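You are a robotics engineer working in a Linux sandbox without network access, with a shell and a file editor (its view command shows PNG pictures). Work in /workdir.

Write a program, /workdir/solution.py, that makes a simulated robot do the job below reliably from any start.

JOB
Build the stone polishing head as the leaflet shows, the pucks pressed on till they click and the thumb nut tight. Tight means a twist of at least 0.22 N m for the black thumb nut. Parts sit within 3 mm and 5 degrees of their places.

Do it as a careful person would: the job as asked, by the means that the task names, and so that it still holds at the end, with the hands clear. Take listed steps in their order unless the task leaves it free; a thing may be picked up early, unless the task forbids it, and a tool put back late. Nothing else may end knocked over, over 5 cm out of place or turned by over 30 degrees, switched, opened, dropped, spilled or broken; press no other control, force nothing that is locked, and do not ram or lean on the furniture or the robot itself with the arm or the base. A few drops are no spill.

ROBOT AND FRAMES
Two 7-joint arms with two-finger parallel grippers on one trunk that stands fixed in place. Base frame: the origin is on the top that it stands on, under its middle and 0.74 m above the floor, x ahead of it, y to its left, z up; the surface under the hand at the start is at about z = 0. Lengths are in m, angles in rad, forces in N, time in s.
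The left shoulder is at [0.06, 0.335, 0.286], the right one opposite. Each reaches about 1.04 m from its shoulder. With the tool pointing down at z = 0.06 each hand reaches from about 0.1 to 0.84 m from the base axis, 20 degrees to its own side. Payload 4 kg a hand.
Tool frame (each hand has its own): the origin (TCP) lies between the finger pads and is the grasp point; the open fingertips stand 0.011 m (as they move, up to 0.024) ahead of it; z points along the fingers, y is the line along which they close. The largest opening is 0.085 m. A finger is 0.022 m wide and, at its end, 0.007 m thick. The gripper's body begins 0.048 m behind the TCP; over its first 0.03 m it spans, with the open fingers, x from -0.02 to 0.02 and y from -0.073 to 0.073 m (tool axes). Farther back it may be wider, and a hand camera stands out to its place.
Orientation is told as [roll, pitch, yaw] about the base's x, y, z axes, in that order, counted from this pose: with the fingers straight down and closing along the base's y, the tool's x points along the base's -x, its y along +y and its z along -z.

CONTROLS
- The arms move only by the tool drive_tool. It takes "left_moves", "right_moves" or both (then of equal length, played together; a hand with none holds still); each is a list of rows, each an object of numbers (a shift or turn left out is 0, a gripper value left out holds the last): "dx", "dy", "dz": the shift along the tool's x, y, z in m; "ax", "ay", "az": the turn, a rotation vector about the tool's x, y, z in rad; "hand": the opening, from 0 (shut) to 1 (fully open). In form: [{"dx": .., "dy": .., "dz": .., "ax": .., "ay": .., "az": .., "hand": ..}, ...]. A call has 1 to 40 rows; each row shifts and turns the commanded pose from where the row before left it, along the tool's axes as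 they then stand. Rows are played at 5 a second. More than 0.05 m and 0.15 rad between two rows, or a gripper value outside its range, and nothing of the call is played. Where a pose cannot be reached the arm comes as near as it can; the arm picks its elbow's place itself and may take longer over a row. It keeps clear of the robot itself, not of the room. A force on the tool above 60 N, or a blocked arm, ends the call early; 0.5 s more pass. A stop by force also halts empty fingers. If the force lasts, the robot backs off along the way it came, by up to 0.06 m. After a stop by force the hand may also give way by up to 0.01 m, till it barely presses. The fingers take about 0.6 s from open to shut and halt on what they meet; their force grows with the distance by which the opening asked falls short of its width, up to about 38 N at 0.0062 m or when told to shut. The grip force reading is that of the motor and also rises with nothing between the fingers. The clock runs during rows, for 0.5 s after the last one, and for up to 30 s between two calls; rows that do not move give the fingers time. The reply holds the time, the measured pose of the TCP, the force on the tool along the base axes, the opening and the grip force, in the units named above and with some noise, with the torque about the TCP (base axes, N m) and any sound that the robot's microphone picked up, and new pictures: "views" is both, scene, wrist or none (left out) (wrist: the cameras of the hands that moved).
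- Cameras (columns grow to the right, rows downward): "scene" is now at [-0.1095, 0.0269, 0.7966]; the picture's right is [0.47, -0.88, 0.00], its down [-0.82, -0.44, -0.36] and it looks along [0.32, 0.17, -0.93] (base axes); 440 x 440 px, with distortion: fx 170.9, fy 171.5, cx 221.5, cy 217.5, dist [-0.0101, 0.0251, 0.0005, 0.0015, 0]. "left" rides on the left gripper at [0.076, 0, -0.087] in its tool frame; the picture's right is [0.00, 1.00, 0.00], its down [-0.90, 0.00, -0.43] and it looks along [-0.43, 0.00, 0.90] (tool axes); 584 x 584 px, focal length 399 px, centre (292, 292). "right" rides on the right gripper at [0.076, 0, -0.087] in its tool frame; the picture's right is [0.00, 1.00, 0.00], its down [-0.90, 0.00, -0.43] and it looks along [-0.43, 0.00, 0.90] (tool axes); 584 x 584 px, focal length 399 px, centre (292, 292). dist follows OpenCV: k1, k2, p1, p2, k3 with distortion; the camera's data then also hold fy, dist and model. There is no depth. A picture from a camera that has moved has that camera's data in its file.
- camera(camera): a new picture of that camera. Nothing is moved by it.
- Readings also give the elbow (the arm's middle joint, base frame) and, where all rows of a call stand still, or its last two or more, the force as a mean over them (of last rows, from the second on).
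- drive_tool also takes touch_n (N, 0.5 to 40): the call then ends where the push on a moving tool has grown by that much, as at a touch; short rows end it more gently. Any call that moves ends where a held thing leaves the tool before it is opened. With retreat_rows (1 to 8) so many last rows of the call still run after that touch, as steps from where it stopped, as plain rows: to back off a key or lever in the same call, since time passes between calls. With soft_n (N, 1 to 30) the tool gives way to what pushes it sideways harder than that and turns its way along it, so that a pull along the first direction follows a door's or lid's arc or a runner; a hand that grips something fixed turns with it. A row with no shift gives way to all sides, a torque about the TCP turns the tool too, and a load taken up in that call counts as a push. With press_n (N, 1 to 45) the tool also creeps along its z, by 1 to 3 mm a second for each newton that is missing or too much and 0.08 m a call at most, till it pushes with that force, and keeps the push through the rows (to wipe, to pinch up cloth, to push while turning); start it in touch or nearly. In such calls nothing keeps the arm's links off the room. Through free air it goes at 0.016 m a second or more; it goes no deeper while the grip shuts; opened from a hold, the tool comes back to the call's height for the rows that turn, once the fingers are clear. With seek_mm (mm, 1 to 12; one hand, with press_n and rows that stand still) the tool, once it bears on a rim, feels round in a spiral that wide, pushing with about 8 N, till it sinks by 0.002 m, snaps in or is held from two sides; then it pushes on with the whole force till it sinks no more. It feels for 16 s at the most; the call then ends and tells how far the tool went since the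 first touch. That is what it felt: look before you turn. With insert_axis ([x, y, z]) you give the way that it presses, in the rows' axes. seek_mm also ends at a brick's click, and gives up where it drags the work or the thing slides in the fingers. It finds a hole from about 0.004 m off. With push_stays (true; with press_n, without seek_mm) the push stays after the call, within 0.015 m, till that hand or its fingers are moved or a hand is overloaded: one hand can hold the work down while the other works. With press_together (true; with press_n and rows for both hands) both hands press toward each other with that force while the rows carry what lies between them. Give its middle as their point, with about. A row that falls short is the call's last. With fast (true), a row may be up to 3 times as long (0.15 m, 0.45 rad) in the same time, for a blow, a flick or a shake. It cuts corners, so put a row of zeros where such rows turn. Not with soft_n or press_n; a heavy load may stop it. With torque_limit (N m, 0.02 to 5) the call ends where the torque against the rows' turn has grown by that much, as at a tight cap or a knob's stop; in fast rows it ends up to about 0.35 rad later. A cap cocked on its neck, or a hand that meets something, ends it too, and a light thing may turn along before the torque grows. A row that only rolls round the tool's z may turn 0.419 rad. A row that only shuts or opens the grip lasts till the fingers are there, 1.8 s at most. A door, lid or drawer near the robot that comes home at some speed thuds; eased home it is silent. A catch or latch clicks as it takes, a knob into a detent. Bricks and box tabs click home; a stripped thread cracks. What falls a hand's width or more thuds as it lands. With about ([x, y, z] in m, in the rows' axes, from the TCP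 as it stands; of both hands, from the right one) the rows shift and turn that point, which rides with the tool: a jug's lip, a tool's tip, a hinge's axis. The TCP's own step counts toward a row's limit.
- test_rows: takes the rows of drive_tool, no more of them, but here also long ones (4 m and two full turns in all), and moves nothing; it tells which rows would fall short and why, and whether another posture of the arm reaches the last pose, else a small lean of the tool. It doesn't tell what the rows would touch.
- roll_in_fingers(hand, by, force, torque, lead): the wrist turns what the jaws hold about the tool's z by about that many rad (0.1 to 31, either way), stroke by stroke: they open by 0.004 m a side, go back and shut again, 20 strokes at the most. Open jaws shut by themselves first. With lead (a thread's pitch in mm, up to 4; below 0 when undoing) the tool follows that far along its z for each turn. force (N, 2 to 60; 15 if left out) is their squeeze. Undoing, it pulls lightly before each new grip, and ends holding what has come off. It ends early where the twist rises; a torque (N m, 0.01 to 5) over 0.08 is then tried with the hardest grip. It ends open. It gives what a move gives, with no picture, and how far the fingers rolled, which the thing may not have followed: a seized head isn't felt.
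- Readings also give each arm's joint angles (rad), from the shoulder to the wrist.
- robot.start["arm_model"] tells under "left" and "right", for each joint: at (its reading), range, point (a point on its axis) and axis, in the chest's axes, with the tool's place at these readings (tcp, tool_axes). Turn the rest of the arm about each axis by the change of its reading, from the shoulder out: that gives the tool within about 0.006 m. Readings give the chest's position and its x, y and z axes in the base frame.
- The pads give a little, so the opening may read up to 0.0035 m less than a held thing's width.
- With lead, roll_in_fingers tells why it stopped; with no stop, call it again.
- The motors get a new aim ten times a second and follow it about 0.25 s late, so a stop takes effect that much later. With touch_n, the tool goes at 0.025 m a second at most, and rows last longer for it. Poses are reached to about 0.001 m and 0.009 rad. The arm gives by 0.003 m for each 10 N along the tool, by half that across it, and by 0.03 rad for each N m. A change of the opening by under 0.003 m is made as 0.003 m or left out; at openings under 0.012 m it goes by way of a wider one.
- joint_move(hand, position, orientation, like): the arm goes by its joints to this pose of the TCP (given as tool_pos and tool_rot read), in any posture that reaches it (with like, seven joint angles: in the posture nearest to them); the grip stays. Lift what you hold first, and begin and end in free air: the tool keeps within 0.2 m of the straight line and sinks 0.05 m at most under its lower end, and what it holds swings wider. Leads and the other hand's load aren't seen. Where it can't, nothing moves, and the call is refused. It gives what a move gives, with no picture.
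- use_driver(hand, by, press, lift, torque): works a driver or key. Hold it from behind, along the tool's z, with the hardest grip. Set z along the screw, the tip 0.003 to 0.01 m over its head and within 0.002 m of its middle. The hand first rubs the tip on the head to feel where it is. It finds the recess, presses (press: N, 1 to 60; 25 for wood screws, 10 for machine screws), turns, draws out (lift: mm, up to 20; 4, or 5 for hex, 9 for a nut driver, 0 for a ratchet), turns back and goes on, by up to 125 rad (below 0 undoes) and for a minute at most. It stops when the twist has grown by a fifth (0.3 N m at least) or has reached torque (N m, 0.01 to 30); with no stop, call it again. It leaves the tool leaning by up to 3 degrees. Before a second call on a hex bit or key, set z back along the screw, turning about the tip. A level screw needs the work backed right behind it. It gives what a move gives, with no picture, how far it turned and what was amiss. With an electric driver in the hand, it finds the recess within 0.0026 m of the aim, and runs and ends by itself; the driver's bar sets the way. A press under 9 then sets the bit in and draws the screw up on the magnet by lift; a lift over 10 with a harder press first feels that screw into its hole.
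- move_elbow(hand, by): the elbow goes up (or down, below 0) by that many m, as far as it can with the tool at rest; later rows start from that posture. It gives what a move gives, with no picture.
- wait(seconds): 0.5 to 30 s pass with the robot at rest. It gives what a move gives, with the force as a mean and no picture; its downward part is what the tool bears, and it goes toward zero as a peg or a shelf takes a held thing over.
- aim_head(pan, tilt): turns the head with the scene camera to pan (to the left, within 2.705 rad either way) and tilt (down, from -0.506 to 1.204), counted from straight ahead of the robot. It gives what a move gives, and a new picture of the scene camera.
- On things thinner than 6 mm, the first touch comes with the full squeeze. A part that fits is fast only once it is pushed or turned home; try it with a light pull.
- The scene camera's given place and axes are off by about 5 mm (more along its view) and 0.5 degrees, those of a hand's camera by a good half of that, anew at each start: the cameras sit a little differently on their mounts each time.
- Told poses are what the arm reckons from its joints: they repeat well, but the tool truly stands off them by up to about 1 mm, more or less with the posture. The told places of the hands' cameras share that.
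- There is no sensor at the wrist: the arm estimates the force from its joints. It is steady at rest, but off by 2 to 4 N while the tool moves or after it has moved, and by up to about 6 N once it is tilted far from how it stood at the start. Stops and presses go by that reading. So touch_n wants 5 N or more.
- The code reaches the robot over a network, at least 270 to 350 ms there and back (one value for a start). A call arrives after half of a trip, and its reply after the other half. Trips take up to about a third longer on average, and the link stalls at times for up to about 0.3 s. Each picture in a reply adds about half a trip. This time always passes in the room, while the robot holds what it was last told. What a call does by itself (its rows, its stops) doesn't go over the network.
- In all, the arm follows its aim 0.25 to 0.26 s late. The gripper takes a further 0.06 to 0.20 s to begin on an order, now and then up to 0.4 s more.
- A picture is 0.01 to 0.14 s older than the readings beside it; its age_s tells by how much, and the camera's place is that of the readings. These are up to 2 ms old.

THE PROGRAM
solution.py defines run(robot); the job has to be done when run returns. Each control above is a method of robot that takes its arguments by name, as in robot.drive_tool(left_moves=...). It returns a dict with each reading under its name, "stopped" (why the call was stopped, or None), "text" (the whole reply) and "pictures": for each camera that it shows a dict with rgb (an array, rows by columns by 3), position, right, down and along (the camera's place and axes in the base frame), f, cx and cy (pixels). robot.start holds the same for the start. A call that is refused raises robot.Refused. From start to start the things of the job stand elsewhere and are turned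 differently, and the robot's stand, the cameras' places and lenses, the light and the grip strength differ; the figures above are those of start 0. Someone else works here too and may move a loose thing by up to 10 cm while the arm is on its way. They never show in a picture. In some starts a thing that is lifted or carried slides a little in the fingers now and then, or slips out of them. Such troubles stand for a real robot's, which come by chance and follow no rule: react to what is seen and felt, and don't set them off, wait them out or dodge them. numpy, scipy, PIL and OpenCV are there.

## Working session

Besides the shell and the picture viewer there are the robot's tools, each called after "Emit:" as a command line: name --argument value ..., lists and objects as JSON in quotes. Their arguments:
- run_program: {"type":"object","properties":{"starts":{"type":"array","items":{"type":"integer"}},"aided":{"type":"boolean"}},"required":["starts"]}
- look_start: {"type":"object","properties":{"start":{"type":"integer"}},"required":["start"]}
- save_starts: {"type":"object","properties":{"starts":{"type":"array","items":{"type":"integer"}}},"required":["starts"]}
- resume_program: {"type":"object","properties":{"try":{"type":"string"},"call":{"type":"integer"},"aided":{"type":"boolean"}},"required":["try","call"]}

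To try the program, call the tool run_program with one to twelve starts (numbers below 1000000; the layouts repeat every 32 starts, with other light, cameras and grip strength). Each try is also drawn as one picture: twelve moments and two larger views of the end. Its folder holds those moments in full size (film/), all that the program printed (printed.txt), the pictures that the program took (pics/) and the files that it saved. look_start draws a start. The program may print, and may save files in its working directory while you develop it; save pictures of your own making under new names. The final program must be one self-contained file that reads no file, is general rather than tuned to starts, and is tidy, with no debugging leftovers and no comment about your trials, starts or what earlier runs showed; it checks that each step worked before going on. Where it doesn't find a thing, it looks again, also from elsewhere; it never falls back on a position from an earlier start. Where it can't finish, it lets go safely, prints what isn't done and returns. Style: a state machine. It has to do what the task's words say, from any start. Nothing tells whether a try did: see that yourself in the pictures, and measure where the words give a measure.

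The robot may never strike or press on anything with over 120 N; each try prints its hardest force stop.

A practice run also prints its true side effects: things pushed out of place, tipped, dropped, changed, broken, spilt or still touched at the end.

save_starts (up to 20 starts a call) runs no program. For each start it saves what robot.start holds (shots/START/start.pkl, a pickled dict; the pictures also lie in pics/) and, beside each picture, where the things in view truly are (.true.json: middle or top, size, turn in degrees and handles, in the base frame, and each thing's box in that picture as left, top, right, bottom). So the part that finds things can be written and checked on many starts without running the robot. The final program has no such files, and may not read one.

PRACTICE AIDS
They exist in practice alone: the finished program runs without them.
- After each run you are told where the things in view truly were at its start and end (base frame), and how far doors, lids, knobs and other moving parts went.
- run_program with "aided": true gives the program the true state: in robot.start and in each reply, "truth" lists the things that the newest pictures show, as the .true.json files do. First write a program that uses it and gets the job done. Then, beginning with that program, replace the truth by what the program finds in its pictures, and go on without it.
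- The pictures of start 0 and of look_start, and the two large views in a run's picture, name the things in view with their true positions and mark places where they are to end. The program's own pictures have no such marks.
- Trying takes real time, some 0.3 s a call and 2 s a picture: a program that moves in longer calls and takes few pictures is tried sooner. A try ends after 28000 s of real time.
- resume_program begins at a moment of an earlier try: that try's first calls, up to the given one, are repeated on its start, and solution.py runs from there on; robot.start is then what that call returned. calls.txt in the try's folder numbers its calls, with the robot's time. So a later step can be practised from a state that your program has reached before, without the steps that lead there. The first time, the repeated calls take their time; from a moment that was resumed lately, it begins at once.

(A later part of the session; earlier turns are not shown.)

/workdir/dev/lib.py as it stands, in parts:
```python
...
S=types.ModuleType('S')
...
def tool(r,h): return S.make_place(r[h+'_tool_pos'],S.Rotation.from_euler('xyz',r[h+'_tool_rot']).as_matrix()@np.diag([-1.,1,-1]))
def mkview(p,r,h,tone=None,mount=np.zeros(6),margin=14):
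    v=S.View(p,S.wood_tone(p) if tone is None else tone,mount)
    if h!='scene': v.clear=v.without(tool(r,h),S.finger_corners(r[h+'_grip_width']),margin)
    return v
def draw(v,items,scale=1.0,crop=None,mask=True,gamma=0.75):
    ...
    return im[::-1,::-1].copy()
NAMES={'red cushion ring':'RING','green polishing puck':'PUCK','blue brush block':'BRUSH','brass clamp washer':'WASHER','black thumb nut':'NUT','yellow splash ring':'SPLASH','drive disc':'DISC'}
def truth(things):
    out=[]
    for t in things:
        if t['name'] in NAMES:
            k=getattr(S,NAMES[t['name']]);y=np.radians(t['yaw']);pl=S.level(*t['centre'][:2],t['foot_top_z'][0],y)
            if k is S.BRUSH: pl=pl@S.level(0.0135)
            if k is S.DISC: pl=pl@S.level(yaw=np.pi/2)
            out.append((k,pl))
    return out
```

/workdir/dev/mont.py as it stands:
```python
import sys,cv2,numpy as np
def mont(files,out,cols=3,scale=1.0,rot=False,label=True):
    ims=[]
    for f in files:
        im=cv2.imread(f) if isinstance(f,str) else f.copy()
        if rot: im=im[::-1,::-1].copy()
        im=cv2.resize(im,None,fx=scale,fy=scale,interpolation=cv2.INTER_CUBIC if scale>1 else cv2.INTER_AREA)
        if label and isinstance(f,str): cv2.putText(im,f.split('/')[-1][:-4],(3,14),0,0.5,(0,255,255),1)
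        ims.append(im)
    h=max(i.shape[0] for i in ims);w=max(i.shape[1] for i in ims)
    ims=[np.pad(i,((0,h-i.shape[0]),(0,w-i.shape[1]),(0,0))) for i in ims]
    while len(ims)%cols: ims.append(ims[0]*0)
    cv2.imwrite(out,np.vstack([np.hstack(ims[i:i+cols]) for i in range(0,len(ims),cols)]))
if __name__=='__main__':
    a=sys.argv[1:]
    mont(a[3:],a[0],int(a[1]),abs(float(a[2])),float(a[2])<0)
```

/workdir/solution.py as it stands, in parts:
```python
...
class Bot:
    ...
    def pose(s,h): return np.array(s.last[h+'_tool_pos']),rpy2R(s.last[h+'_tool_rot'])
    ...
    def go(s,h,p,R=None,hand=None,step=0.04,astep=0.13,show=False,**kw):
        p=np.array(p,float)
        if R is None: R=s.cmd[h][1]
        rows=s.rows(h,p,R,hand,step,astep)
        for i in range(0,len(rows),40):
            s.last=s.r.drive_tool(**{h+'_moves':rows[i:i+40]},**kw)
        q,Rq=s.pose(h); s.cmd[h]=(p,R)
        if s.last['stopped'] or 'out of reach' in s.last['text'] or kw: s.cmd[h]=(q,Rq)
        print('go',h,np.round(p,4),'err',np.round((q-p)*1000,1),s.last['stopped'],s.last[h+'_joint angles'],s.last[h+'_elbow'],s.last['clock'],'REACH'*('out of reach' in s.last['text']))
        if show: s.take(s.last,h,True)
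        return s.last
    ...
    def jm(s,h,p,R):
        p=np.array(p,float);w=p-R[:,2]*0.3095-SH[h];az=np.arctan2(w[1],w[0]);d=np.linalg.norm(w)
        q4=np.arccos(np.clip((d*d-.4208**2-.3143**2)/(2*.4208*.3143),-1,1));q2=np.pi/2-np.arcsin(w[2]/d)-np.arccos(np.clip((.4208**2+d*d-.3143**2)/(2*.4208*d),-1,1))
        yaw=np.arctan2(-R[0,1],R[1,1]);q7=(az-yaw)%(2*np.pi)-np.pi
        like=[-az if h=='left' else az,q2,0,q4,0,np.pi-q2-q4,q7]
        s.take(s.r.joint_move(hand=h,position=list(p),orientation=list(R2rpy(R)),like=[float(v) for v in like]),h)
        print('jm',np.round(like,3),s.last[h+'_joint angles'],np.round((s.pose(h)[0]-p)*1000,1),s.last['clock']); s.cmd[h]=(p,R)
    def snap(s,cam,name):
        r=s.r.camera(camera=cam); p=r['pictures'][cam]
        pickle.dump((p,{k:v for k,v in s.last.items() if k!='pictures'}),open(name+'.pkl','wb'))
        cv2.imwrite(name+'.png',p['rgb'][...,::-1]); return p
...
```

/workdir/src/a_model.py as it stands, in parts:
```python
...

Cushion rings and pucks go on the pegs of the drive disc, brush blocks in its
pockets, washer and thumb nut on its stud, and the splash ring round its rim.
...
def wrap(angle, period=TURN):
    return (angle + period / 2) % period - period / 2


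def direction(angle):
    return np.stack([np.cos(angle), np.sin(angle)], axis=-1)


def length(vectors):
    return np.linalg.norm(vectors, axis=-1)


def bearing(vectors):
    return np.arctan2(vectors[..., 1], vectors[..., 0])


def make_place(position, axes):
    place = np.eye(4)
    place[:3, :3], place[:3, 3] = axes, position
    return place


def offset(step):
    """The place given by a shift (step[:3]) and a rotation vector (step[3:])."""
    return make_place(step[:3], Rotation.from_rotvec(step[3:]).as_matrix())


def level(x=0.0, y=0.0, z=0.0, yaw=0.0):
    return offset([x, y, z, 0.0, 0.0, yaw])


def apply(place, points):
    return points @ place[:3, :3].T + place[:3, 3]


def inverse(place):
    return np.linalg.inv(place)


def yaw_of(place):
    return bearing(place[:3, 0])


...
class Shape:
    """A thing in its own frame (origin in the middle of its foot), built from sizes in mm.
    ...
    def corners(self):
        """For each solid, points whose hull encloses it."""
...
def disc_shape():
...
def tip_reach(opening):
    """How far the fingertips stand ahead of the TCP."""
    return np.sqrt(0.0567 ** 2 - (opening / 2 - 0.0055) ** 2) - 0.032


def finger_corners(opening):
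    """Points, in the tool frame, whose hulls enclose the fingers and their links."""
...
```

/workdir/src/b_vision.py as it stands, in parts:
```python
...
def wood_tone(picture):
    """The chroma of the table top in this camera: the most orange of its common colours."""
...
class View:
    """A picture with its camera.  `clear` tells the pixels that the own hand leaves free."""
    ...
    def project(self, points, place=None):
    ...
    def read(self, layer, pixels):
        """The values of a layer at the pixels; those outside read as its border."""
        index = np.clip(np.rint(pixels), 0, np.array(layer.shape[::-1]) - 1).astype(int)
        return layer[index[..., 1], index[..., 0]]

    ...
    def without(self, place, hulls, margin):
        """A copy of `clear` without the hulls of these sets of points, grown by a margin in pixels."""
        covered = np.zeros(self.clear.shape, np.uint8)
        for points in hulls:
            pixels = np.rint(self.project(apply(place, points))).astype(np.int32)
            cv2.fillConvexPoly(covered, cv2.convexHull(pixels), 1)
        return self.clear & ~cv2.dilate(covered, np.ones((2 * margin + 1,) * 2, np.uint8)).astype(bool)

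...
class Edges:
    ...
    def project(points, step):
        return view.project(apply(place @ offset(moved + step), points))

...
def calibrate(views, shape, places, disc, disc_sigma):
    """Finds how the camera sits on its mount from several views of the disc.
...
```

```bash
cd /workdir; df -h . | tail -1; ls runs/006_start3/pics | head -8; cat runs/006_start3/pics/0*_left.json | head -c 600; echo; grep -n "touch\|stopped" runs/006_start3/printed.txt | head -5 | cut -c1-700
cat > src/c_arm.py <<'E'


# ---------------------------------------------------------------------- arms

UPPER_ARM, FOREARM, HAND_LENGTH = 0.4208, 0.3143, 0.3095
ROW_SHIFT, ROW_TURN, CALL_ROWS = 0.045, 0.14, 40
FINGERS_DOWN = np.diag([-1.0, 1.0, -1.0])


def tool_axes(poses):
    heading, tilt = np.moveaxis(np.asarray(poses, float)[..., 3:], -1, 0)
    cos, sin, zero = np.cos(heading), np.sin(heading), np.zeros_like(heading)
    x = np.stack([cos * np.cos(tilt), sin * np.cos(tilt), -np.sin(tilt)], axis=-1)
    y = np.stack([sin, -cos, zero], axis=-1)
    return np.stack([x, y, np.cross(x, y)], axis=-1)


def pose_place(pose):
    return make_place(pose[:3], tool_axes(pose))


def place_pose(place):
    heading = bearing(place[:3, 1]) + TURN / 4
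    return np.r_[place[:3, 3], wrap(heading), np.arctan2(-place[2, 0], -place[2, 2])]


def difference(start, end):
    """The shift and the rotation vector, in the axes of start, that lead to end."""
    step = inverse(start) @ end
    return np.r_[step[:3, 3], Rotation.from_matrix(step[:3, :3]).as_rotvec()]


class Body:
    """The link to the robot, with its newest readings."""

    def __init__(self, robot):
        self.robot, self.readings = robot, dict(robot.start)

    def call(self, control, **arguments):
        reply = getattr(self.robot, control)(**arguments)
        self.readings.update(reply)
        return reply


class Arm:
    """One arm with its hand and its camera.  `aim` is the place that the tool was last told."""

    def __init__(self, body, name):
        self.body, self.name, self.side = body, name, 1 if name == 'left' else -1
        joints = body.readings['arm_model'][name]['point']
        self.shoulder = np.add(body.readings['chest position'], [*joints[0][:2], joints[1][2]])
        self.aim = self.place
        self.mount = np.zeros(6)

    def reading(self, name):
        return self.body.readings[f'{self.name}_{name}']

    @property
    def place(self):
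        axes = Rotation.from_euler('xyz', self.reading('tool_rot')).as_matrix() @ FINGERS_DOWN
        return make_place(self.reading('tool_pos'), axes)

    @property
    def opening(self):
        return self.reading('grip_width')

    def rows(self, places, limit=ROW_SHIFT):
        """Rows that lead from the aim through these places."""
        rows, start = [], self.aim
        for end in places:
            step = difference(start, end)
            count = int(max(length(step[:3]) / limit, length(step[3:]) / ROW_TURN)) + 1
            stations = [start @ offset(step * k / count) for k in range(count + 1)]
            rows += [dict(zip(('dx', 'dy', 'dz', 'ax', 'ay', 'az'), difference(*pair).tolist()))
                     for pair in zip(stations, stations[1:])]
            start = end
        return rows

    def play(self, rows, **options):
        return self.body.call('drive_tool', **{f'{self.name}_moves': rows}, **options)
E
cat > dev/build.py <<'E'
import sys,glob
txt=''.join(open(f).read() for f in sorted(glob.glob('/workdir/src/*.py')))
for extra in sys.argv[1:]: txt+='\n\n'+open(f'/workdir/dev/{extra}.py').read()
open('/workdir/solution.py','w').write(txt); compile(txt,'solution.py','exec'); print(txt.count('\n'),'lines')
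E
cat > dev/harness.py <<'E'
import pickle as _pickle, time as _time, traceback as _tb
_plain_run=run
class _Spy:
    def __init__(s,robot):
        s._r=robot; s.start=robot.start; s.Refused=robot.Refused; s._log=[]; s._keep('start',{},robot.start)
    def _keep(s,name,kw,r):
        c={k:v for k,v in r.items() if k!='pictures'}
        c['pictures']={n:{k:v for k,v in p.items() if k!='rgb'} for n,p in (r.get('pictures') or {}).items()}
        s._log.append((name,kw,c))
    def __getattr__(s,name):
        f=getattr(s._r,name)
        def g(**kw):
            r=f(**kw); s._keep(name,kw,r); return r
        return g
def run(robot):
    global SPY
    SPY=spy=_Spy(robot); t=_time.process_time()
    try: _plain_run(spy)
    except Exception: print(_tb.format_exc()[-1200:])
    finally:
        _pickle.dump(spy._log,open('log.pkl','wb')); print('calls',len(spy._log),'pics',sum(len(c['pictures']) for _,_,c in spy._log),'cpu %.0f'%(_time.process_time()-t))
E
cat > dev/exp1.py <<'E'
np.set_printoptions(suppress=True,precision=4,linewidth=170)
NAMES={'red cushion ring':RING,'green polishing puck':PUCK,'blue brush block':BRUSH,'brass clamp washer':WASHER,'black thumb nut':NUT,'yellow splash ring':SPLASH,'drive disc':DISC}
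def truth(things):
    out=[]
    if isinstance(things,dict): things=things['things']
    for t in things:
        if t['name'] in NAMES:
            k=NAMES[t['name']];y=np.radians(t['yaw']);pl=level(*t['centre'][:2],t['foot_top_z'][0],y)
            if k is BRUSH: pl=pl@level(0.0135)
            if k is DISC: pl=pl@level(yaw=np.pi/2)
            out.append((k,pl))
    return out
def brief(r):
    return [l[:330] for l in r['text'].split('\n') if not l.startswith(('chest','head','left_','right_','clock','truth'))]
class X:
    def __init__(s,robot,h='left'):
        s.b=Body(robot); s.a=Arm(s.b,h); s.h=h; s.tone=None
    def go(s,pose,still=0,limit=ROW_SHIFT,hand=None,show=False,**kw):
        a=s.a; pl=pose if np.ndim(pose)==2 else pose_place(np.array(pose,float))
        rows=a.rows([pl],limit)+[{}]*still
        if hand is not None: rows[0]=dict(rows[0],hand=hand/0.085)
        for i in range(0,len(rows),40): r=a.play(rows[i:i+40],**(kw if i+40>=len(rows) else {}))
        a.aim=pl
        if r['stopped'] or 'out of reach' in r['text']: a.aim=a.place; show=True
        if show: s.show(r)
        return r
    def show(s,r):
        a=s.a; print(' #',len(SPY._log)-1,brief(r),np.round(a.place[:3,3]*1000,1),'F',a.reading('ft_force'),'T',a.reading('torque'),a.opening)
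    def grip(s,w): return s.a.play([dict(hand=min(1,w/0.085))])
    def view(s,r=None):
        r=r or s.b.call('camera',camera=s.h); p=r['pictures'][s.h]
        if s.tone is None: s.tone=wood_tone(p)
        v=View(p,s.tone,s.a.mount); v.clear=v.without(s.a.place,finger_corners(s.a.opening),3); return v
    def look(s,pose,**kw): return s.view(s.go(pose,still=2,views='wrist',**kw))
    def head(s,xy,h,period=TURN):
        az=bearing(np.array(xy[:2])-s.a.shoulder[:2]); return az+wrap(h-az,period)
    def over(s,xy,z,h,**kw):
        p=place_pose(s.a.aim); az0=bearing(p[:2]-s.a.shoulder[:2]); h0=az0+wrap(p[3]-az0); h=s.head(xy,h)
        zt=max(z,p[2],0.10)
        if p[2]<zt: s.go([*p[:2],zt,h0,0])
        pls=[pose_place(np.r_[p[:2]+(np.array(xy[:2])-p[:2])*t,zt,h0+(h-h0)*t,0]) for t in np.linspace(0,1,7)[1:]]
        for i in (0,3): 
            r=s.a.play(s.a.rows(pls[i:i+3])); s.a.aim=pls[i+2]
            if r['stopped'] or 'out of reach' in r['text']: s.show(r); raise Exception('stop')
        return s.look([*xy[:2],z,h,0],**kw)
    def pick(s,k,pl,tipz,h,grasp=(0,0)):
        g=apply(pl,np.r_[grasp,0])
        v=s.over(g,0.075,h,hand=min(0.085,k.width+0.02))
        f=fit(v,k.shape,pl,[.003,.003,0,0,0,.03*(k is BRUSH)+.5*(k is NUT)],[.01,.01,0,0,0,.2*(k.period>0)])
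        print(k.name,'fit',round(f.share,2),np.round(difference(pl,f.place)*1000,1)); pl=f.place;g=apply(pl,np.r_[grasp,0])
        s.go([*g[:2],tipz+tip_reach(k.width),h,0],still=1); s.grip(0.0); s.held=inverse(s.a.place)@pl; print('grip',s.a.opening); s.k=k
    def put(s,site,h,clear,err=(0,0)):
        k=s.k;a=s.a
        goal=s.disc@site; turn=wrap(h-place_pose(a.aim)[3])
        def tool_for(goal):
            hp=a.aim@s.held
            if k is BRUSH: t=wrap(yaw_of(goal)-yaw_of(hp))
            else: t=wrap(h-place_pose(a.aim)[3])
            return level(*goal[:3,3])@level(yaw=t)@level(*-hp[:3,3])@a.aim
        t=place_pose(tool_for(goal)); 
        s.over(t,0.10,t[3]) if False else None
        v=s.over(t,t[2]+clear,t[3])
        for it in range(2):
            f=fit(v,k.shape,a.place@s.held,[.002,.002,0,0,0,0],[.003,.003,.001,.01,.01,.02*(k.period>0)])
            print(' in hand',round(f.share,2),np.round(difference(a.place@s.held,f.place)*1000,1)); s.held=inverse(a.place)@f.place
            d=fit(v,s.shape,s.disc,[.002,.002,0,0,0,0.02],[.003,.003,0,0,0,.03],v.without(f.place,k.shape.corners(),5))
            print(' disc',round(d.share,2),np.round(difference(s.disc,d.place)*1000,1))
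            goal=d.place@site; e=goal[:2,3]+err-f.place[:2,3]; ey=wrap(yaw_of(goal)-yaw_of(f.place)) if k is BRUSH else 0
            print(' err',np.round(e*1000,2),round(ey,3))
            c=f.place[:3,3]; to=level(*e)@level(*c)@level(yaw=ey)@level(*-c)@a.aim
            if it==0: v=s.look(to)
            else: s.go(to,still=2)
        s.seat=a.place[2,3]-(f.place[2,3]-goal[2,3]); print(' seat tcp z',round(s.seat*1000,1))
        s.shape.add(k.shape,site)
    def down(s,extra=0.003,n=6,limit=0.004):
        r=s.go(level(z=s.seat-extra-s.a.place[2,3])@s.a.aim,limit=limit,touch_n=n,show=True); print(' above seat',round((s.a.place[2,3]-s.seat)*1000,1)); return r
    def leave(s):
        s.grip(s.k.width+0.012); p=place_pose(s.a.aim);p[2]=0.1; r=s.go(p,still=1,views='wrist')
        for t in r['truth']['things'] if isinstance(r['truth'],dict) else r['truth']:
            if t['name'] in NAMES and length(np.array(t['centre'][:2])-s.disc[:2,3])<0.1: print('   ',t['name'],t['centre'],t['yaw'],t['tilt'],t['foot_top_z'])
    def calib(s,D):
        a=s.a;vs=[];ps=[]
        az=bearing(D[:2,3]-a.shoulder[:2])
        for dh,z in ((-1.5,.11),(0,.15),(1.5,.11),(0,.09)):
            v=s.over(D[:2,3]+direction(az+dh)*(0.02 if z>0.1 else 0.05),z,az+dh); f=fit(v,DISC.shape,D,[.008,.008,0,0,0,.04],[.01,.01,.01,.01,.01,.1]); vs.append(v);ps.append(f.place)
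            print('cal',round(f.share,2),np.round(difference(D,f.place)*1000,1))
        a.mount,s.disc,sh=calibrate(vs,DISC.shape,ps,D,[.01,.01,.001,.003,.003,.1]); print('mount',a.mount*1000,sh,difference(D,s.disc)*1000)
def run(robot):
    x=X(robot); a=x.a; T=truth(robot.start['truth']); x.shape=disc_shape()
    R=Arm(x.b,'right'); R.play(R.rows([pose_place(np.array([0.33,-0.5,0.33,place_pose(R.aim)[3],0]))]))
    D=[p for k,p in T if k is DISC][0]
    p=place_pose(a.aim);p[2]=0.33;x.go(p)
    x.b.call('joint_move',hand='left',position=[0.36,0.12,0.25],orientation=[0,0,np.pi-0.6],like=[0.6,0.2,0,1.9,0,1.0,0]); a.aim=a.place
    x.calib(D)
    def nearest(k): return min((p for kk,p in T if kk is k),key=lambda p:abs(length(p[:2,3]-a.shoulder[:2])-0.42))
    az=lambda p: bearing(p[:2,3]-a.shoulder[:2])
    peg=max(PEGS,key=lambda g:length((x.disc@g)[:2,3]-a.shoulder[:2]))
    hp=x.head((x.disc@peg)[:2,3],yaw_of(x.disc@peg),np.pi)
    p=nearest(RING); x.pick(RING,p,0.002,az(p)); x.put(peg,hp,0.026); x.down(); x.leave()
    p=nearest(PUCK); x.pick(PUCK,p,0.004,az(p)); x.put(peg@level(z=0.01),hp,0.016); x.down()
    for n in (10,18,26,35):
        r=a.play([{}]*6,press_n=n); x.show(r); a.aim=a.place
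    x.leave()
    p=nearest(BRUSH); h=x.head(p[:2,3],yaw_of(p),np.pi); x.pick(BRUSH,p,0.006,h)
    pocket=min(POCKETS,key=lambda g:abs(wrap(yaw_of(x.disc@g)+h-yaw_of(p)-az(x.disc@g))))
    x.put(pocket,0,0.012); x.down(); x.show(a.play([{}]*6,press_n=15)); a.aim=a.place; x.leave()
    hc=x.head(x.disc[:2,3],yaw_of(x.disc@peg),np.pi)
    p=nearest(WASHER); x.pick(WASHER,p,0.002,az(p)); x.put(level(z=PLATE),hc,0.031); x.down(); x.leave()
    p=nearest(NUT); x.pick(NUT,p,0.003,az(p)); x.put(level(z=PLATE+0.009),hc,0.022); x.down()
    for i in range(4):
        r=x.b.call('roll_in_fingers',hand='left',by=31,lead=1.25,torque=0.3); x.show(r)
        x.view()
        if 'tight' in r['text'] or 'rose' in r['text']: break
E
python3 dev/build.py exp1 harness
```

```text
/dev/vda        252G  1.7G   80G   2% /
000_left.json
000_left.png
000_right.json
000_right.png
000_scene.json
000_scene.png
005_left.json
005_left.png
{"position": [0.4627, 0.0677, 0.4311], "right": [0.0005, 1.0, 0.0003], "down": [0.903, -0.0006, 0.4298], "along": [0.4298, 0.0, -0.903], "f": 398.6, "cx": 292.0, "cy": 292.0, "age_s": 0.042}{"position": [0.4063, 0.4003, 0.207], "right": [0.0003, -1.0, 0.0001], "down": [-0.9007, -0.0002, 0.4344], "along": [-0.4344, -0.0002, -0.9007], "f": 398.6, "cx": 292.0, "cy": 292.0, "age_s": 0.017}{"position": [0.3824, 0.2867, 0.1568], "right": [-0.9542, -0.2994, -0.0005], "down": [-0.2701, 0.8599, 0.4333], "along": [-0.1293, 0.4135, -0.9013], "f": 398.6, "cx": 292.0, "cy": 292.0, "age_s": 0.044}{"position
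18:go right [ 0.5  -0.19  0.  ] err [-0.7  0.1 24.1] stopped in row 6 (right hand): the force on the tool changed by as much as was asked; the commanded pose now lies on the row's line, as far along as the tool got [0.38, 0.749, 0.11, 1.801, -0.127, 0.602, -0.195] [0.3281, -0.2281, 0.594] 63.4 
19:    ['clock: 63.4', 'right_tool_pos: [0.4993, -0.1899, 0.0241]', 'right_tool_rot: [0.004, -0.001, 3.142]', 'right_ft_force: [-2.3, -0.1, 1.9]', 'right_torque: [-0.02, -0.11, -0.07]', 'right_grip_width: 0.0', 'right_finger_force: 31.0', 'right_joint angles: [0.38, 0.749, 0.11, 1.801, -0.127, 0.602, -0.195]', 'right_elbow: [0.3281, -0.2281, 0.594]', "right joints allow a turn about the tool's z of: [3.665, -4.363]", "stopped in row 6 (right hand): the force on the tool changed by as much as was asked; the commanded pose now lies on the row's line, as far along as the tool got"]
22:go right [ 0.5  -0.19  0.  ] err [ 0.8  0.3 21.2] stopped in row 7 (right hand): the force on the tool changed by as much as was asked; the commanded pose now lies on the row's line, as far along as the tool got [0.377, 0.756, 0.108, 1.799, -0.127, 0.595, -0.194] [0.331, -0.229, 0.592] 68.2 
23:    ['clock: 68.2', 'right_tool_pos: [0.5008, -0.1897, 0.0212]', 'right_tool_rot: [0.004, -0.001, 3.142]', 'right_ft_force: [-0.5, -0.6, 1.8]', 'right_torque: [0.06, -0.02, -0.04]', 'right_grip_width: 0.0504', 'right_finger_force: 0.0', 'right_joint angles: [0.377, 0.756, 0.108, 1.799, -0.127, 0.595, -0.194]', 'right_elbow: [0.331, -0.229, 0.592]', "right joints allow a turn about the tool's z of: [3.665, -4.363]", "stopped in row 7 (right hand): the force on the tool changed by as much as was asked; the commanded pose now lies on the row's line, as far along as the tool got"]
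742 lines
```

Emit:
run_program --starts '[18]' --aided true

```text
start 18: the program ran to its end; ended at 364 s after 96 calls; force stops 0; side effects: none; picture: runs/007_start18/film.png
truly, at the start (base frame, m): drive disc middle [0.332, 0.121, 0.022], turned 159.0 degrees; red cushion ring middle [0.414, -0.085, 0.005], turned 87.0 degrees; red cushion ring middle [0.222, -0.182, 0.005], turned -24.0 degrees; red cushion ring middle [0.071, -0.224, 0.005], turned -115.0 degrees; blue brush block middle [0.453, -0.165, 0.017], turned -142.0 degrees; blue brush block middle [0.332, -0.181, 0.017], turned -171.0 degrees; blue brush block middle [0.434, -0.277, 0.017], turned 6.0 degrees; brass clamp washer middle [0.279, -0.097, 0.005], turned 153.0 degrees; yellow splash ring middle [0.286, 0.439, 0.014], turned -125.0 degrees; green polishing puck middle [0.1, -0.033, 0.011], turned -165.0 degrees; green polishing puck middle [0.252, -0.256, 0.011], turned 170.0 degrees; green polishing puck middle [0.297, -0.334, 0.011], turned -91.0 degrees; black thumb nut middle [0.082, -0.14, 0.008], turned -32.0 degrees; polishing head leaflet middle [0.628, 0.066, 0.133], turned -84.0 degrees; blue lens middle [0.364, -0.525, 0.013], turned -90.0 degrees; white reflector middle [0.292, -0.525, 0.015], turned -90.0 degrees
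truly, at the end (base frame, m): drive disc middle [0.332, 0.121, 0.022], turned 159.0 degrees; red cushion ring middle [0.414, -0.085, 0.005], turned 87.0 degrees; red cushion ring middle [0.401, 0.132, 0.023], turned 58.0 degrees; red cushion ring middle [0.071, -0.224, 0.005], turned -115.0 degrees; blue brush block middle [0.453, -0.165, 0.017], turned -142.0 degrees; blue brush block middle [0.278, 0.112, 0.037], turned -171.0 degrees; blue brush block middle [0.434, -0.277, 0.017], turned 6.0 degrees; brass clamp washer middle [0.332, 0.121, 0.026], turned -128.0 degrees; yellow splash ring middle [0.286, 0.439, 0.014], turned -125.0 degrees; green polishing puck middle [0.401, 0.132, 0.039], turned -71.0 degrees; green polishing puck middle [0.252, -0.256, 0.011], turned 170.0 degrees; green polishing puck middle [0.297, -0.334, 0.011], turned -91.0 degrees; black thumb nut middle [0.332, 0.121, 0.04], turned -76.0 degrees; polishing head leaflet middle [0.628, 0.066, 0.133], turned -84.0 degrees; white reflector middle [0.292, -0.525, 0.015], turned -90.0 degrees; blue lens middle [0.364, -0.525, 0.013], turned -90.0 degrees
 got"] [263.1 109.3  46.8] F [0.6, 2.3, 2.8] T [-0.28, -0.04, -0.1] 0.028
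 above seat 5.3
 # 62 ["left joints allow a turn about the tool's z of: [5.411, -3.316]"] [263.2 109.1  46.7] F [-3.6, 4.6, 13.9] T [-0.26, -0.14, -0.15] 0.028
    drive disc [0.332, 0.121, 0.022] 159.0 0 [0.0, 0.043]
    red cushion ring [0.401, 0.132, 0.023] 58.0 0 [0.018, 0.028]
    blue brush block [0.279, 0.111, 0.037] -171.0 3 [0.018, 0.056]
    green polishing puck [0.402, 0.132, 0.039] -71.0 0 [0.028, 0.05]
washer fit 0.83 [-0.3  0.   0.   0.   0.   0. ]
grip 0.0557
 in hand 0.63 [-0.7 -0.1 -0.3 -0.1 -4.4  0. ]
 disc 0.68 [-0.3  0.1  0.  -0.   0.  -0.3]
 err [-1.31  0.94] 0
 in hand 0.62 [ 0.5  0.3 -0.2  0.1 -3.4 -0. ]
 disc 0.69 [-0.1  0.2  0.   0.  -0.  -0.1]
 err [-0.04  0.4 ] 0
 seat tcp z 38.7
 # 76 ["left joints allow a turn about the tool's z of: [5.061, -3.491]", "stopped in row 8 (left hand): the force on the tool changed by as much as was asked; the commanded pose now lies on the row's line, as far along as the tool got"] [334.1 121.6  41.6] F [-0.6, 2.7, -0.5] T [-0.44, -0.19, 0.01] 0.0544
 above seat 2.9
    drive disc [0.332, 0.121, 0.022] 159.0 0 [0.0, 0.043]
    red cushion ring [0.401, 0.132, 0.023] 58.0 0 [0.018, 0.028]
    blue brush block [0.279, 0.111, 0.037] -171.0 3 [0.018, 0.056]
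    brass clamp washer [0.333, 0.121, 0.026] -127.0 8 [0.016, 0.036]
    green polishing puck [0.402, 0.132, 0.039] -71.0 0 [0.028, 0.05]
thumb nut fit 0.48 [  0.2   0.2   0.    0.    0.  156.2]
grip 0.0333
 in hand 0.47 [1.2 0.7 0.  0.  0.4 0. ]
 disc 0.64 [-0.2  0.3  0.   0.   0.   0.2]
 err [ 1.12 -1.72] 0
 in hand 0.43 [-0.4  0.4  0.  -0.4  0.3  0. ]
 disc 0.66 [ 0.   0.   0.   0.   0.  -0.6]
 err [-0.04  0.77] 0
 seat tcp z 53.3
 # 90 ["left joints allow a turn about the tool's z of: [5.061, -3.491]", "stopped in row 4 (left hand): the force on the tool changed by as much as was asked; the commanded pose now lies on the row's line, as far along as the tool got"] [333.9 121.2  66.5] F [0.6, 2.1, 2.0] T [-0.41, 0.07, 0.04] 0.0333
 above seat 13.2
 # 91 ['fingers rolled: 17.279', 'strokes: 6'] [332.1 120.8  64. ] F [-0.2, 0.8, -1.5] T [-0.17, 0.02, -0.05] 0.0499
 # 93 ['fingers rolled: 12.566', 'strokes: 5'] [332.4 120.9  61.6] F [-1.5, 1.8, -0.3] T [-0.41, -0.25, -0.12] 0.0496
 # 95 ['fingers rolled: 9.652', 'strokes: 6', 'stopped: the twist at the wrist rose to the torque asked for'] [332.6 121.4  59.8] F [0.3, 2.0, 0.2] T [-0.14, 0.13, -0.09] 0.0483
calls 97 pics 29 cpu 3
```

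```bash
cd /workdir; cut -c1-420 runs/007_start18/printed.txt | head -62; ls runs/007_start18/pics | grep png | tr '\n' ' '
```

```text
cal 0.52 [-2.4 -1.5 -1.1 15.  13.7  9.6]
cal 0.79 [ 1.6 -1.5 -2.8  1.8  3.3  5.6]
cal 0.58 [ 1.9  1.8 -2.  10.9  9.8 22.3]
cal 0.5 [ 1.1 -0.5 -1.2 12.2  2.9 -9. ]
mount [-3.1905 -0.1285 -3.1654 -0.2679  3.0766  0.8349] 0.8268330733229329 [-0.091   0.5651 -0.1525  0.627  -0.6093  6.7589]
cushion ring fit 0.69 [ 0.6 -0.6  0.   0.   0.   0. ]
grip 0.0376
 in hand 0.35 [-0.3 -0.9 -0.3 -1.6 -1.4 -0. ]
 disc 0.78 [-0.  -0.1  0.   0.  -0.   0.1]
 err [0.35 0.97] 0
 in hand 0.35 [-0.4  0.4 -0.4 -1.3 -0.9  0. ]
 disc 0.81 [-0.1 -0.   0.   0.   0.  -0.2]
 err [ 0.01 -0.09] 0
 seat tcp z 44.7
 # 29 ["left joints allow a turn about the tool's z of: [4.887, -3.491]", "stopped in row 4 (left hand): the force on the tool changed by as much as was asked; the commanded pose now lies on the row's line, as far along as the tool got"] [401.1 131.7  62.9] F [-1.6, 1.8, 1.8] T [-0.26, -0.08, -0.07] 0.0376
 above seat 18.2
    drive disc [0.332, 0.121, 0.022] 159.0 0 [0.0, 0.043]
    red cushion ring [0.401, 0.132, 0.023] 58.0 0 [0.018, 0.028]
puck fit 0.56 [-0.5  0.4  0.   0.   0.   0. ]
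grip 0.0496
 in hand 0.74 [ 0.2 -0.6 -1.   0.8  1.3 -0. ]
 disc 0.8 [ 0.4 -0.1  0.   0.   0.  -0.1]
 err [ 0.53 -0.37] 0
 in hand 0.66 [-0.4  0.1 -0.  -0.5  0.4  0. ]
 disc 0.82 [ 0.  -0.3  0.   0.   0.  -0.6]
 err [0.27 0.62] 0
 seat tcp z 55.0
 # 43 ["left joints allow a turn about the tool's z of: [4.887, -3.491]", "stopped in row 5 (left hand): the force on the tool changed by as much as was asked; the commanded pose now lies on the row's line, as far along as the tool got"] [402.1 132.5  55.9] F [-1.3, 2.0, 0.1] T [-0.38, -0.13, 0.07] 0.0496
 above seat 0.9
 # 44 ["left joints allow a turn about the tool's z of: [4.887, -3.491]"] [402.3 132.2  55.8] F [-3.0, 2.8, 9.1] T [-0.32, -0.11, 0.07] 0.0496
 # 45 ["left joints allow a turn about the tool's z of: [4.887, -3.491]"] [402.3 132.2  55.7] F [-4.3, 2.5, 15.7] T [-0.34, -0.09, 0.07] 0.0496
 # 46 ["left joints allow a turn about the tool's z of: [4.887, -3.491]", 'heard: snap'] [402.8 132.4  50.2] F [-4.8, 4.5, 22.3] T [-0.27, 0.07, -0.08] 0.0496
 # 47 ["left joints allow a turn about the tool's z of: [4.887, -3.491]"] [404.4 132.8  39.2] F [-3.0, 6.7, 31.6] T [-0.35, 0.18, 0.04] 0.0493
    drive disc [0.332, 0.121, 0.022] 159.0 0 [0.0, 0.043]
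    red cushion ring [0.401, 0.132, 0.023] 58.0 0 [0.018, 0.028]
    green polishing puck [0.401, 0.132, 0.039] -71.0 0 [0.028, 0.05]
brush block fit 0.76 [-0.4 -0.4  0.   0.   0.   0.6]
grip 0.028
 in hand 0.47 [-0.9 -0.1  0.1  0.2  0.6  2.6]
 disc 0.83 [-0.4 -0.   0.   0.   0.   0.4]
 err [ 1.44 -0.01] -0.002
 in hand 0.53 [-1.3  0.2 -0.1 -0.2 -0.1  0.7]
 disc 0.81 [-0.4  0.2  0.   0.   0.   0.6]
 err [-0.2 -0.3] -0.002
 seat tcp z 41.5
 # 61 ["left joints allow a turn about the tool's z of: [5.411, -3.316]", "stopped in row 2 (left hand): the force on the tool changed by as much as was asked; the commanded pose now lies on the row's line, as far along as the tool got"] [263.1 109.3  46.8] F [0.6, 2.3, 2.8] T [-0.28, -0.04, -0.1] 0.028
 above seat 5.3
 # 62 ["left joints allow a turn about the tool's z of: [5.411, -3.316]"] [263.2 109.1  46.7] F [-3.6, 4.6, 13.9] T [-0.26, -0.14, -0.15] 0.028
    drive disc [0.332, 0.121, 0.022] 159.0 0 [0.0, 0.043]
    red cushion ring [0.401, 0.132, 0.023] 58.0 0 [0.018, 0.028]
    blue brush block [0.279, 0.111, 0.037] -171.0 3 [0.018, 0.056]
    green polishing puck [0.402, 0.132, 0.039] -71.0 0 [0.028, 0.05]
washer fit 0.83 [-0.3  0.   0.   0.   0.   0. ]
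grip 0.0557
 in hand 0.63 [-0.7 -0.1 -0.3 -0.1 -4.4  0. ]
 disc 0.68 [-0.3  0.1  0.  -0.   0.  -0.3]
 err [-1.31  0.94] 0
 in hand 0.62 [ 0.5  0.3 -0.2  0.1 -3.4 -0. ]
 disc 0.69 [-0.1  0.2  0.   0.  -0.  -0.1]
 err [-0.04  0.4 ] 0
 seat tcp z 38.7
 # 76 ["left joints allow a turn about the tool's z of: [5.061, -3.491]", "stopped in row 8 (left hand): the force on the tool changed by as much as was asked; the commanded pose now lies on the row's line, as far along as the tool got"] [334.1 121.6  41.6] F [-0.6, 2.7, -0.5] T [-0.44, -0.19, 0.01] 0.0544
000_left.png 000_right.png 000_scene.png 007_left.png 013_left.png 017_left.png 021_left.png 026_left.png 034_left.png 035_left.png 040_left.png 044_left.png 052_left.png 054_left.png 064_left.png 068_left.png 076_left.png 077_left.png 083_left.png 087_left.png 095_left.png 096_left.png 101_left.png 104_left.png 112_left.png 113_left.png 118_left.png 121_left.png 124_left.png 
```

View /workdir/runs/007_start18/film.png

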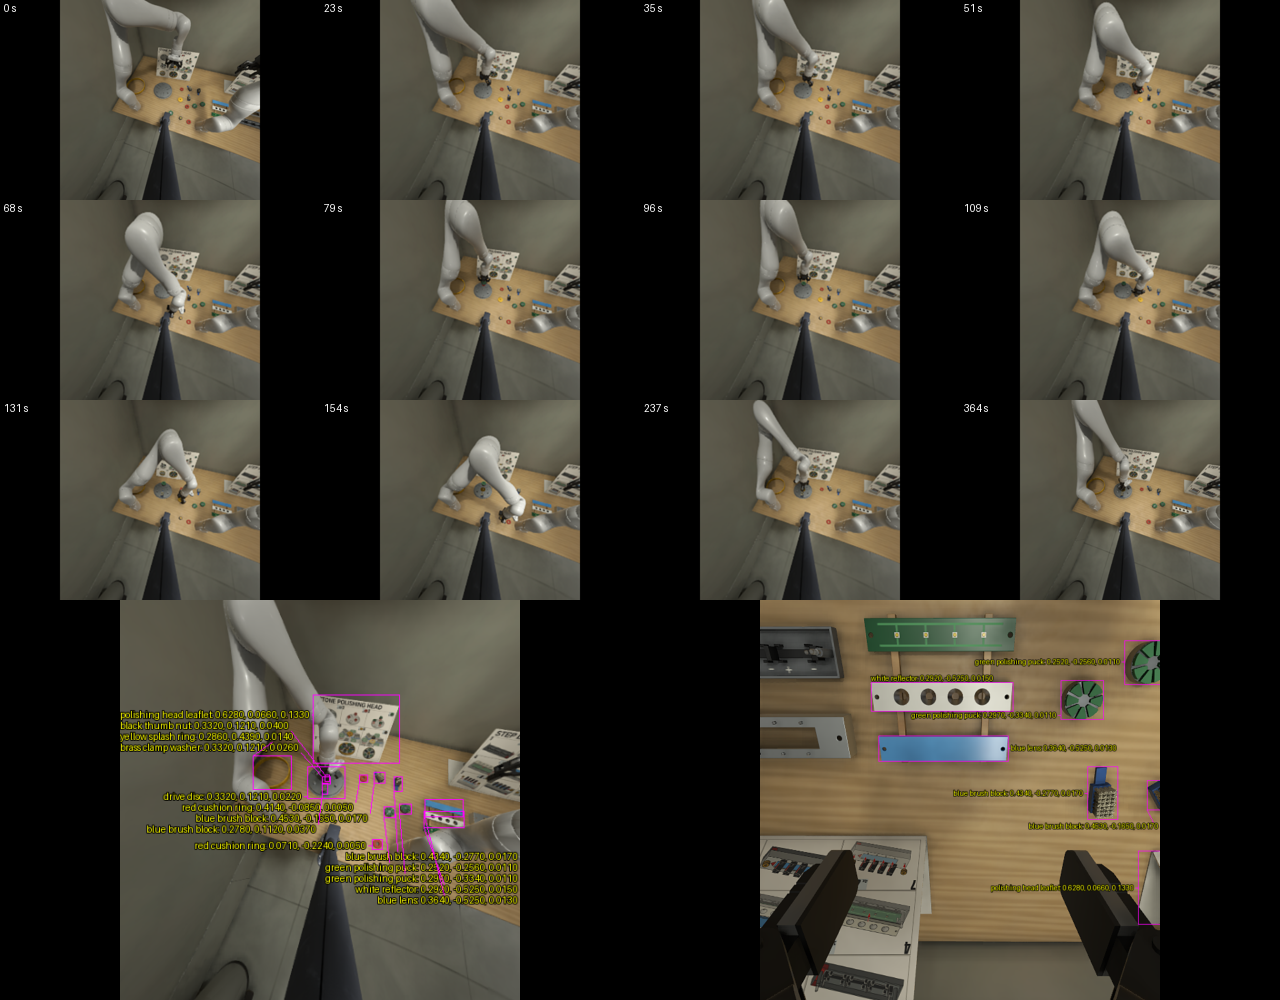

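```bash
cd /workdir; cat >> dev/lib.py <<'E'
def load(run):
    d=glob.glob(f'/workdir/runs/{run:03d}_*')[0]; log=pickle.load(open(d+'/log.pkl','rb'))
    files={h:sorted(glob.glob(d+f'/pics/*_{h}.png')) for h in ('left','right','scene')}; n={h:0 for h in files}; cur={}; out=[]
    for name,kw,c in log:
        for h,p in c['pictures'].items():
            p['file']=files[h][n[h]] if n[h]<len(files[h]) else None; n[h]+=1
        cur={**cur,**c}; out.append((name,kw,cur))
    return out
def pic(r,h):
    p=dict(r['pictures'][h]); p['rgb']=cv2.imread(p['file'])[...,::-1].copy(); return p
E
python3 dev/mont.py dev/m.png 3 -1.1 runs/007_start18/pics/{035,076,077,083,104,124}_left.png; cd dev; python3 -c "
from lib import *
L=load(7)
print([(i,n,r['pictures']['left']['file'][-12:-9],r['clock']) for i,(n,k,r) in enumerate(L) if 'left' in r['pictures']])
print(L[92][2]['text'][:600])"
```

```text
[(0, 'start', '000', 0.0), (6, 'drive_tool', '007', 17.1), (10, 'drive_tool', '013', 24.2), (13, 'drive_tool', '017', 30.2), (16, 'drive_tool', '021', 36.4), (20, 'drive_tool', '026', 43.8), (26, 'drive_tool', '034', 54.5), (27, 'drive_tool', '035', 56.2), (31, 'drive_tool', '040', 62.4), (34, 'drive_tool', '044', 68.2), (40, 'drive_tool', '052', 79.2), (41, 'drive_tool', '054', 80.9), (49, 'drive_tool', '064', 96.4), (52, 'drive_tool', '068', 102.3), (58, 'drive_tool', '076', 112.8), (59, 'drive_tool', '077', 114.6), (64, 'drive_tool', '083', 123.1), (67, 'drive_tool', '087', 129.0), (73, 'drive_tool', '095', 139.4), (74, 'drive_tool', '096', 141.2), (78, 'drive_tool', '101', 148.3), (81, 'drive_tool', '104', 154.1), (87, 'drive_tool', '112', 165.9), (88, 'drive_tool', '113', 167.7), (92, 'camera', '118', 236.9), (94, 'camera', '121', 297.5), (96, 'camera', '124', 362.9)]
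taken
```

View /workdir/dev/m.png

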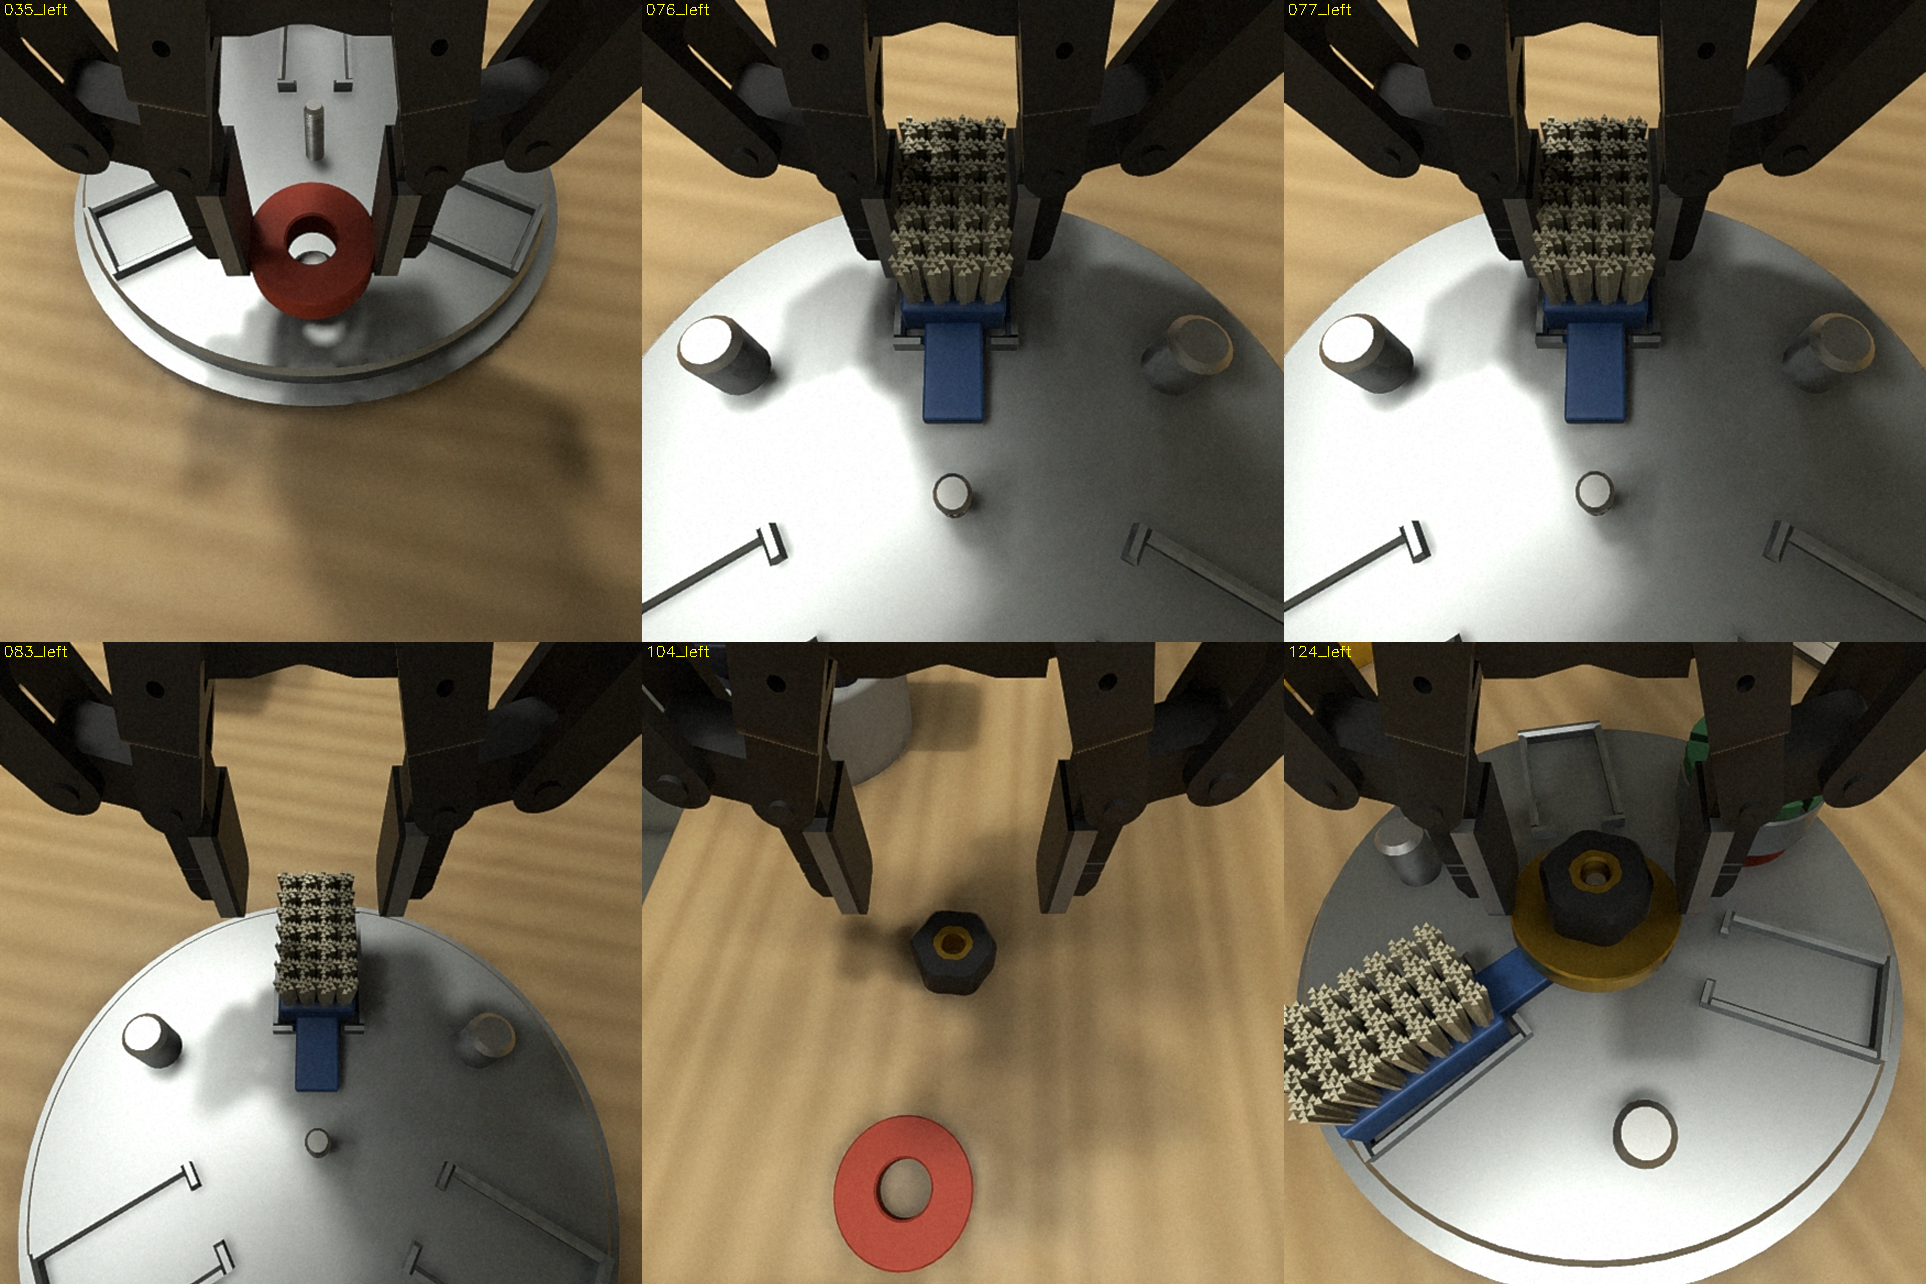

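```bash
cd /workdir/dev; cat > t1.py <<'E'
from lib import *
L=load(7); mount=np.array([-3.1905,-0.1285,-3.1654,-0.2679,3.0766,0.8349])/1000
T=truth(L[0][2]['truth']); D=[p for k,p in T if k is S.DISC][0]@S.offset(np.array([-0.091,0.5651,-0.1525,0.627,-0.6093,6.7589])/1000)
ims=[]
def V(i): r=L[i][2]; return mkview(pic(r,'left'),r,'left',mount=mount,margin=3)
B=min((p for k,p in T if k is S.BRUSH),key=lambda p:abs(S.length(p[:2,3]-[.06,.33])-.42))
v=V(52); f=S.fit(v,S.BRUSH.shape,B,[.003,.003,0,0,0,.03],[.01,.01,0,0,0,.2]); print(f.share)
ims.append(draw(v,[(S.BRUSH.shape,f.place)],4,(S.apply(f.place,np.array([-.015,0,.01])),230)))
g=[i for i in range(52,58) if L[i][1].get('left_moves',[{}])[0].get('hand')==0][0]; held=S.inverse(tool(L[g][2],'left'))@f.place; print(held[:3,3], tool(L[g-1][2],'left')[:3,3],tool(L[g][2],'left')[:3,3])
v=V(59); pl=tool(L[59][2],'left')@held
ims.append(draw(v,[(S.BRUSH.shape,pl),(S.DISC.shape,D)],4,(S.apply(pl,np.array([-.03,0,.0])),230)))
v=V(96); ims.append(draw(v,[(S.Shape(),D),(S.DISC.shape,D)],4,(min((S.apply(D@p,np.zeros(3)) for p in S.POCKETS),key=lambda q:v.project(q)[0]),230)))
v=V(96); ims.append(draw(v,[(S.Shape(),D),(S.DISC.shape,D)],4,(max((S.apply(D@p,np.zeros(3)) for p in S.POCKETS),key=lambda q:v.project(q)[0]),230)))
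cv2.imwrite('m.png',np.vstack([np.hstack(ims[:2]),np.hstack(ims[2:])]))
E
python3 t1.py
```

```text
0.7631578947368421
[ 0.001  -0.001   0.0236] [ 0.3171 -0.1847  0.0212] [ 0.3182 -0.1837  0.0236]
```

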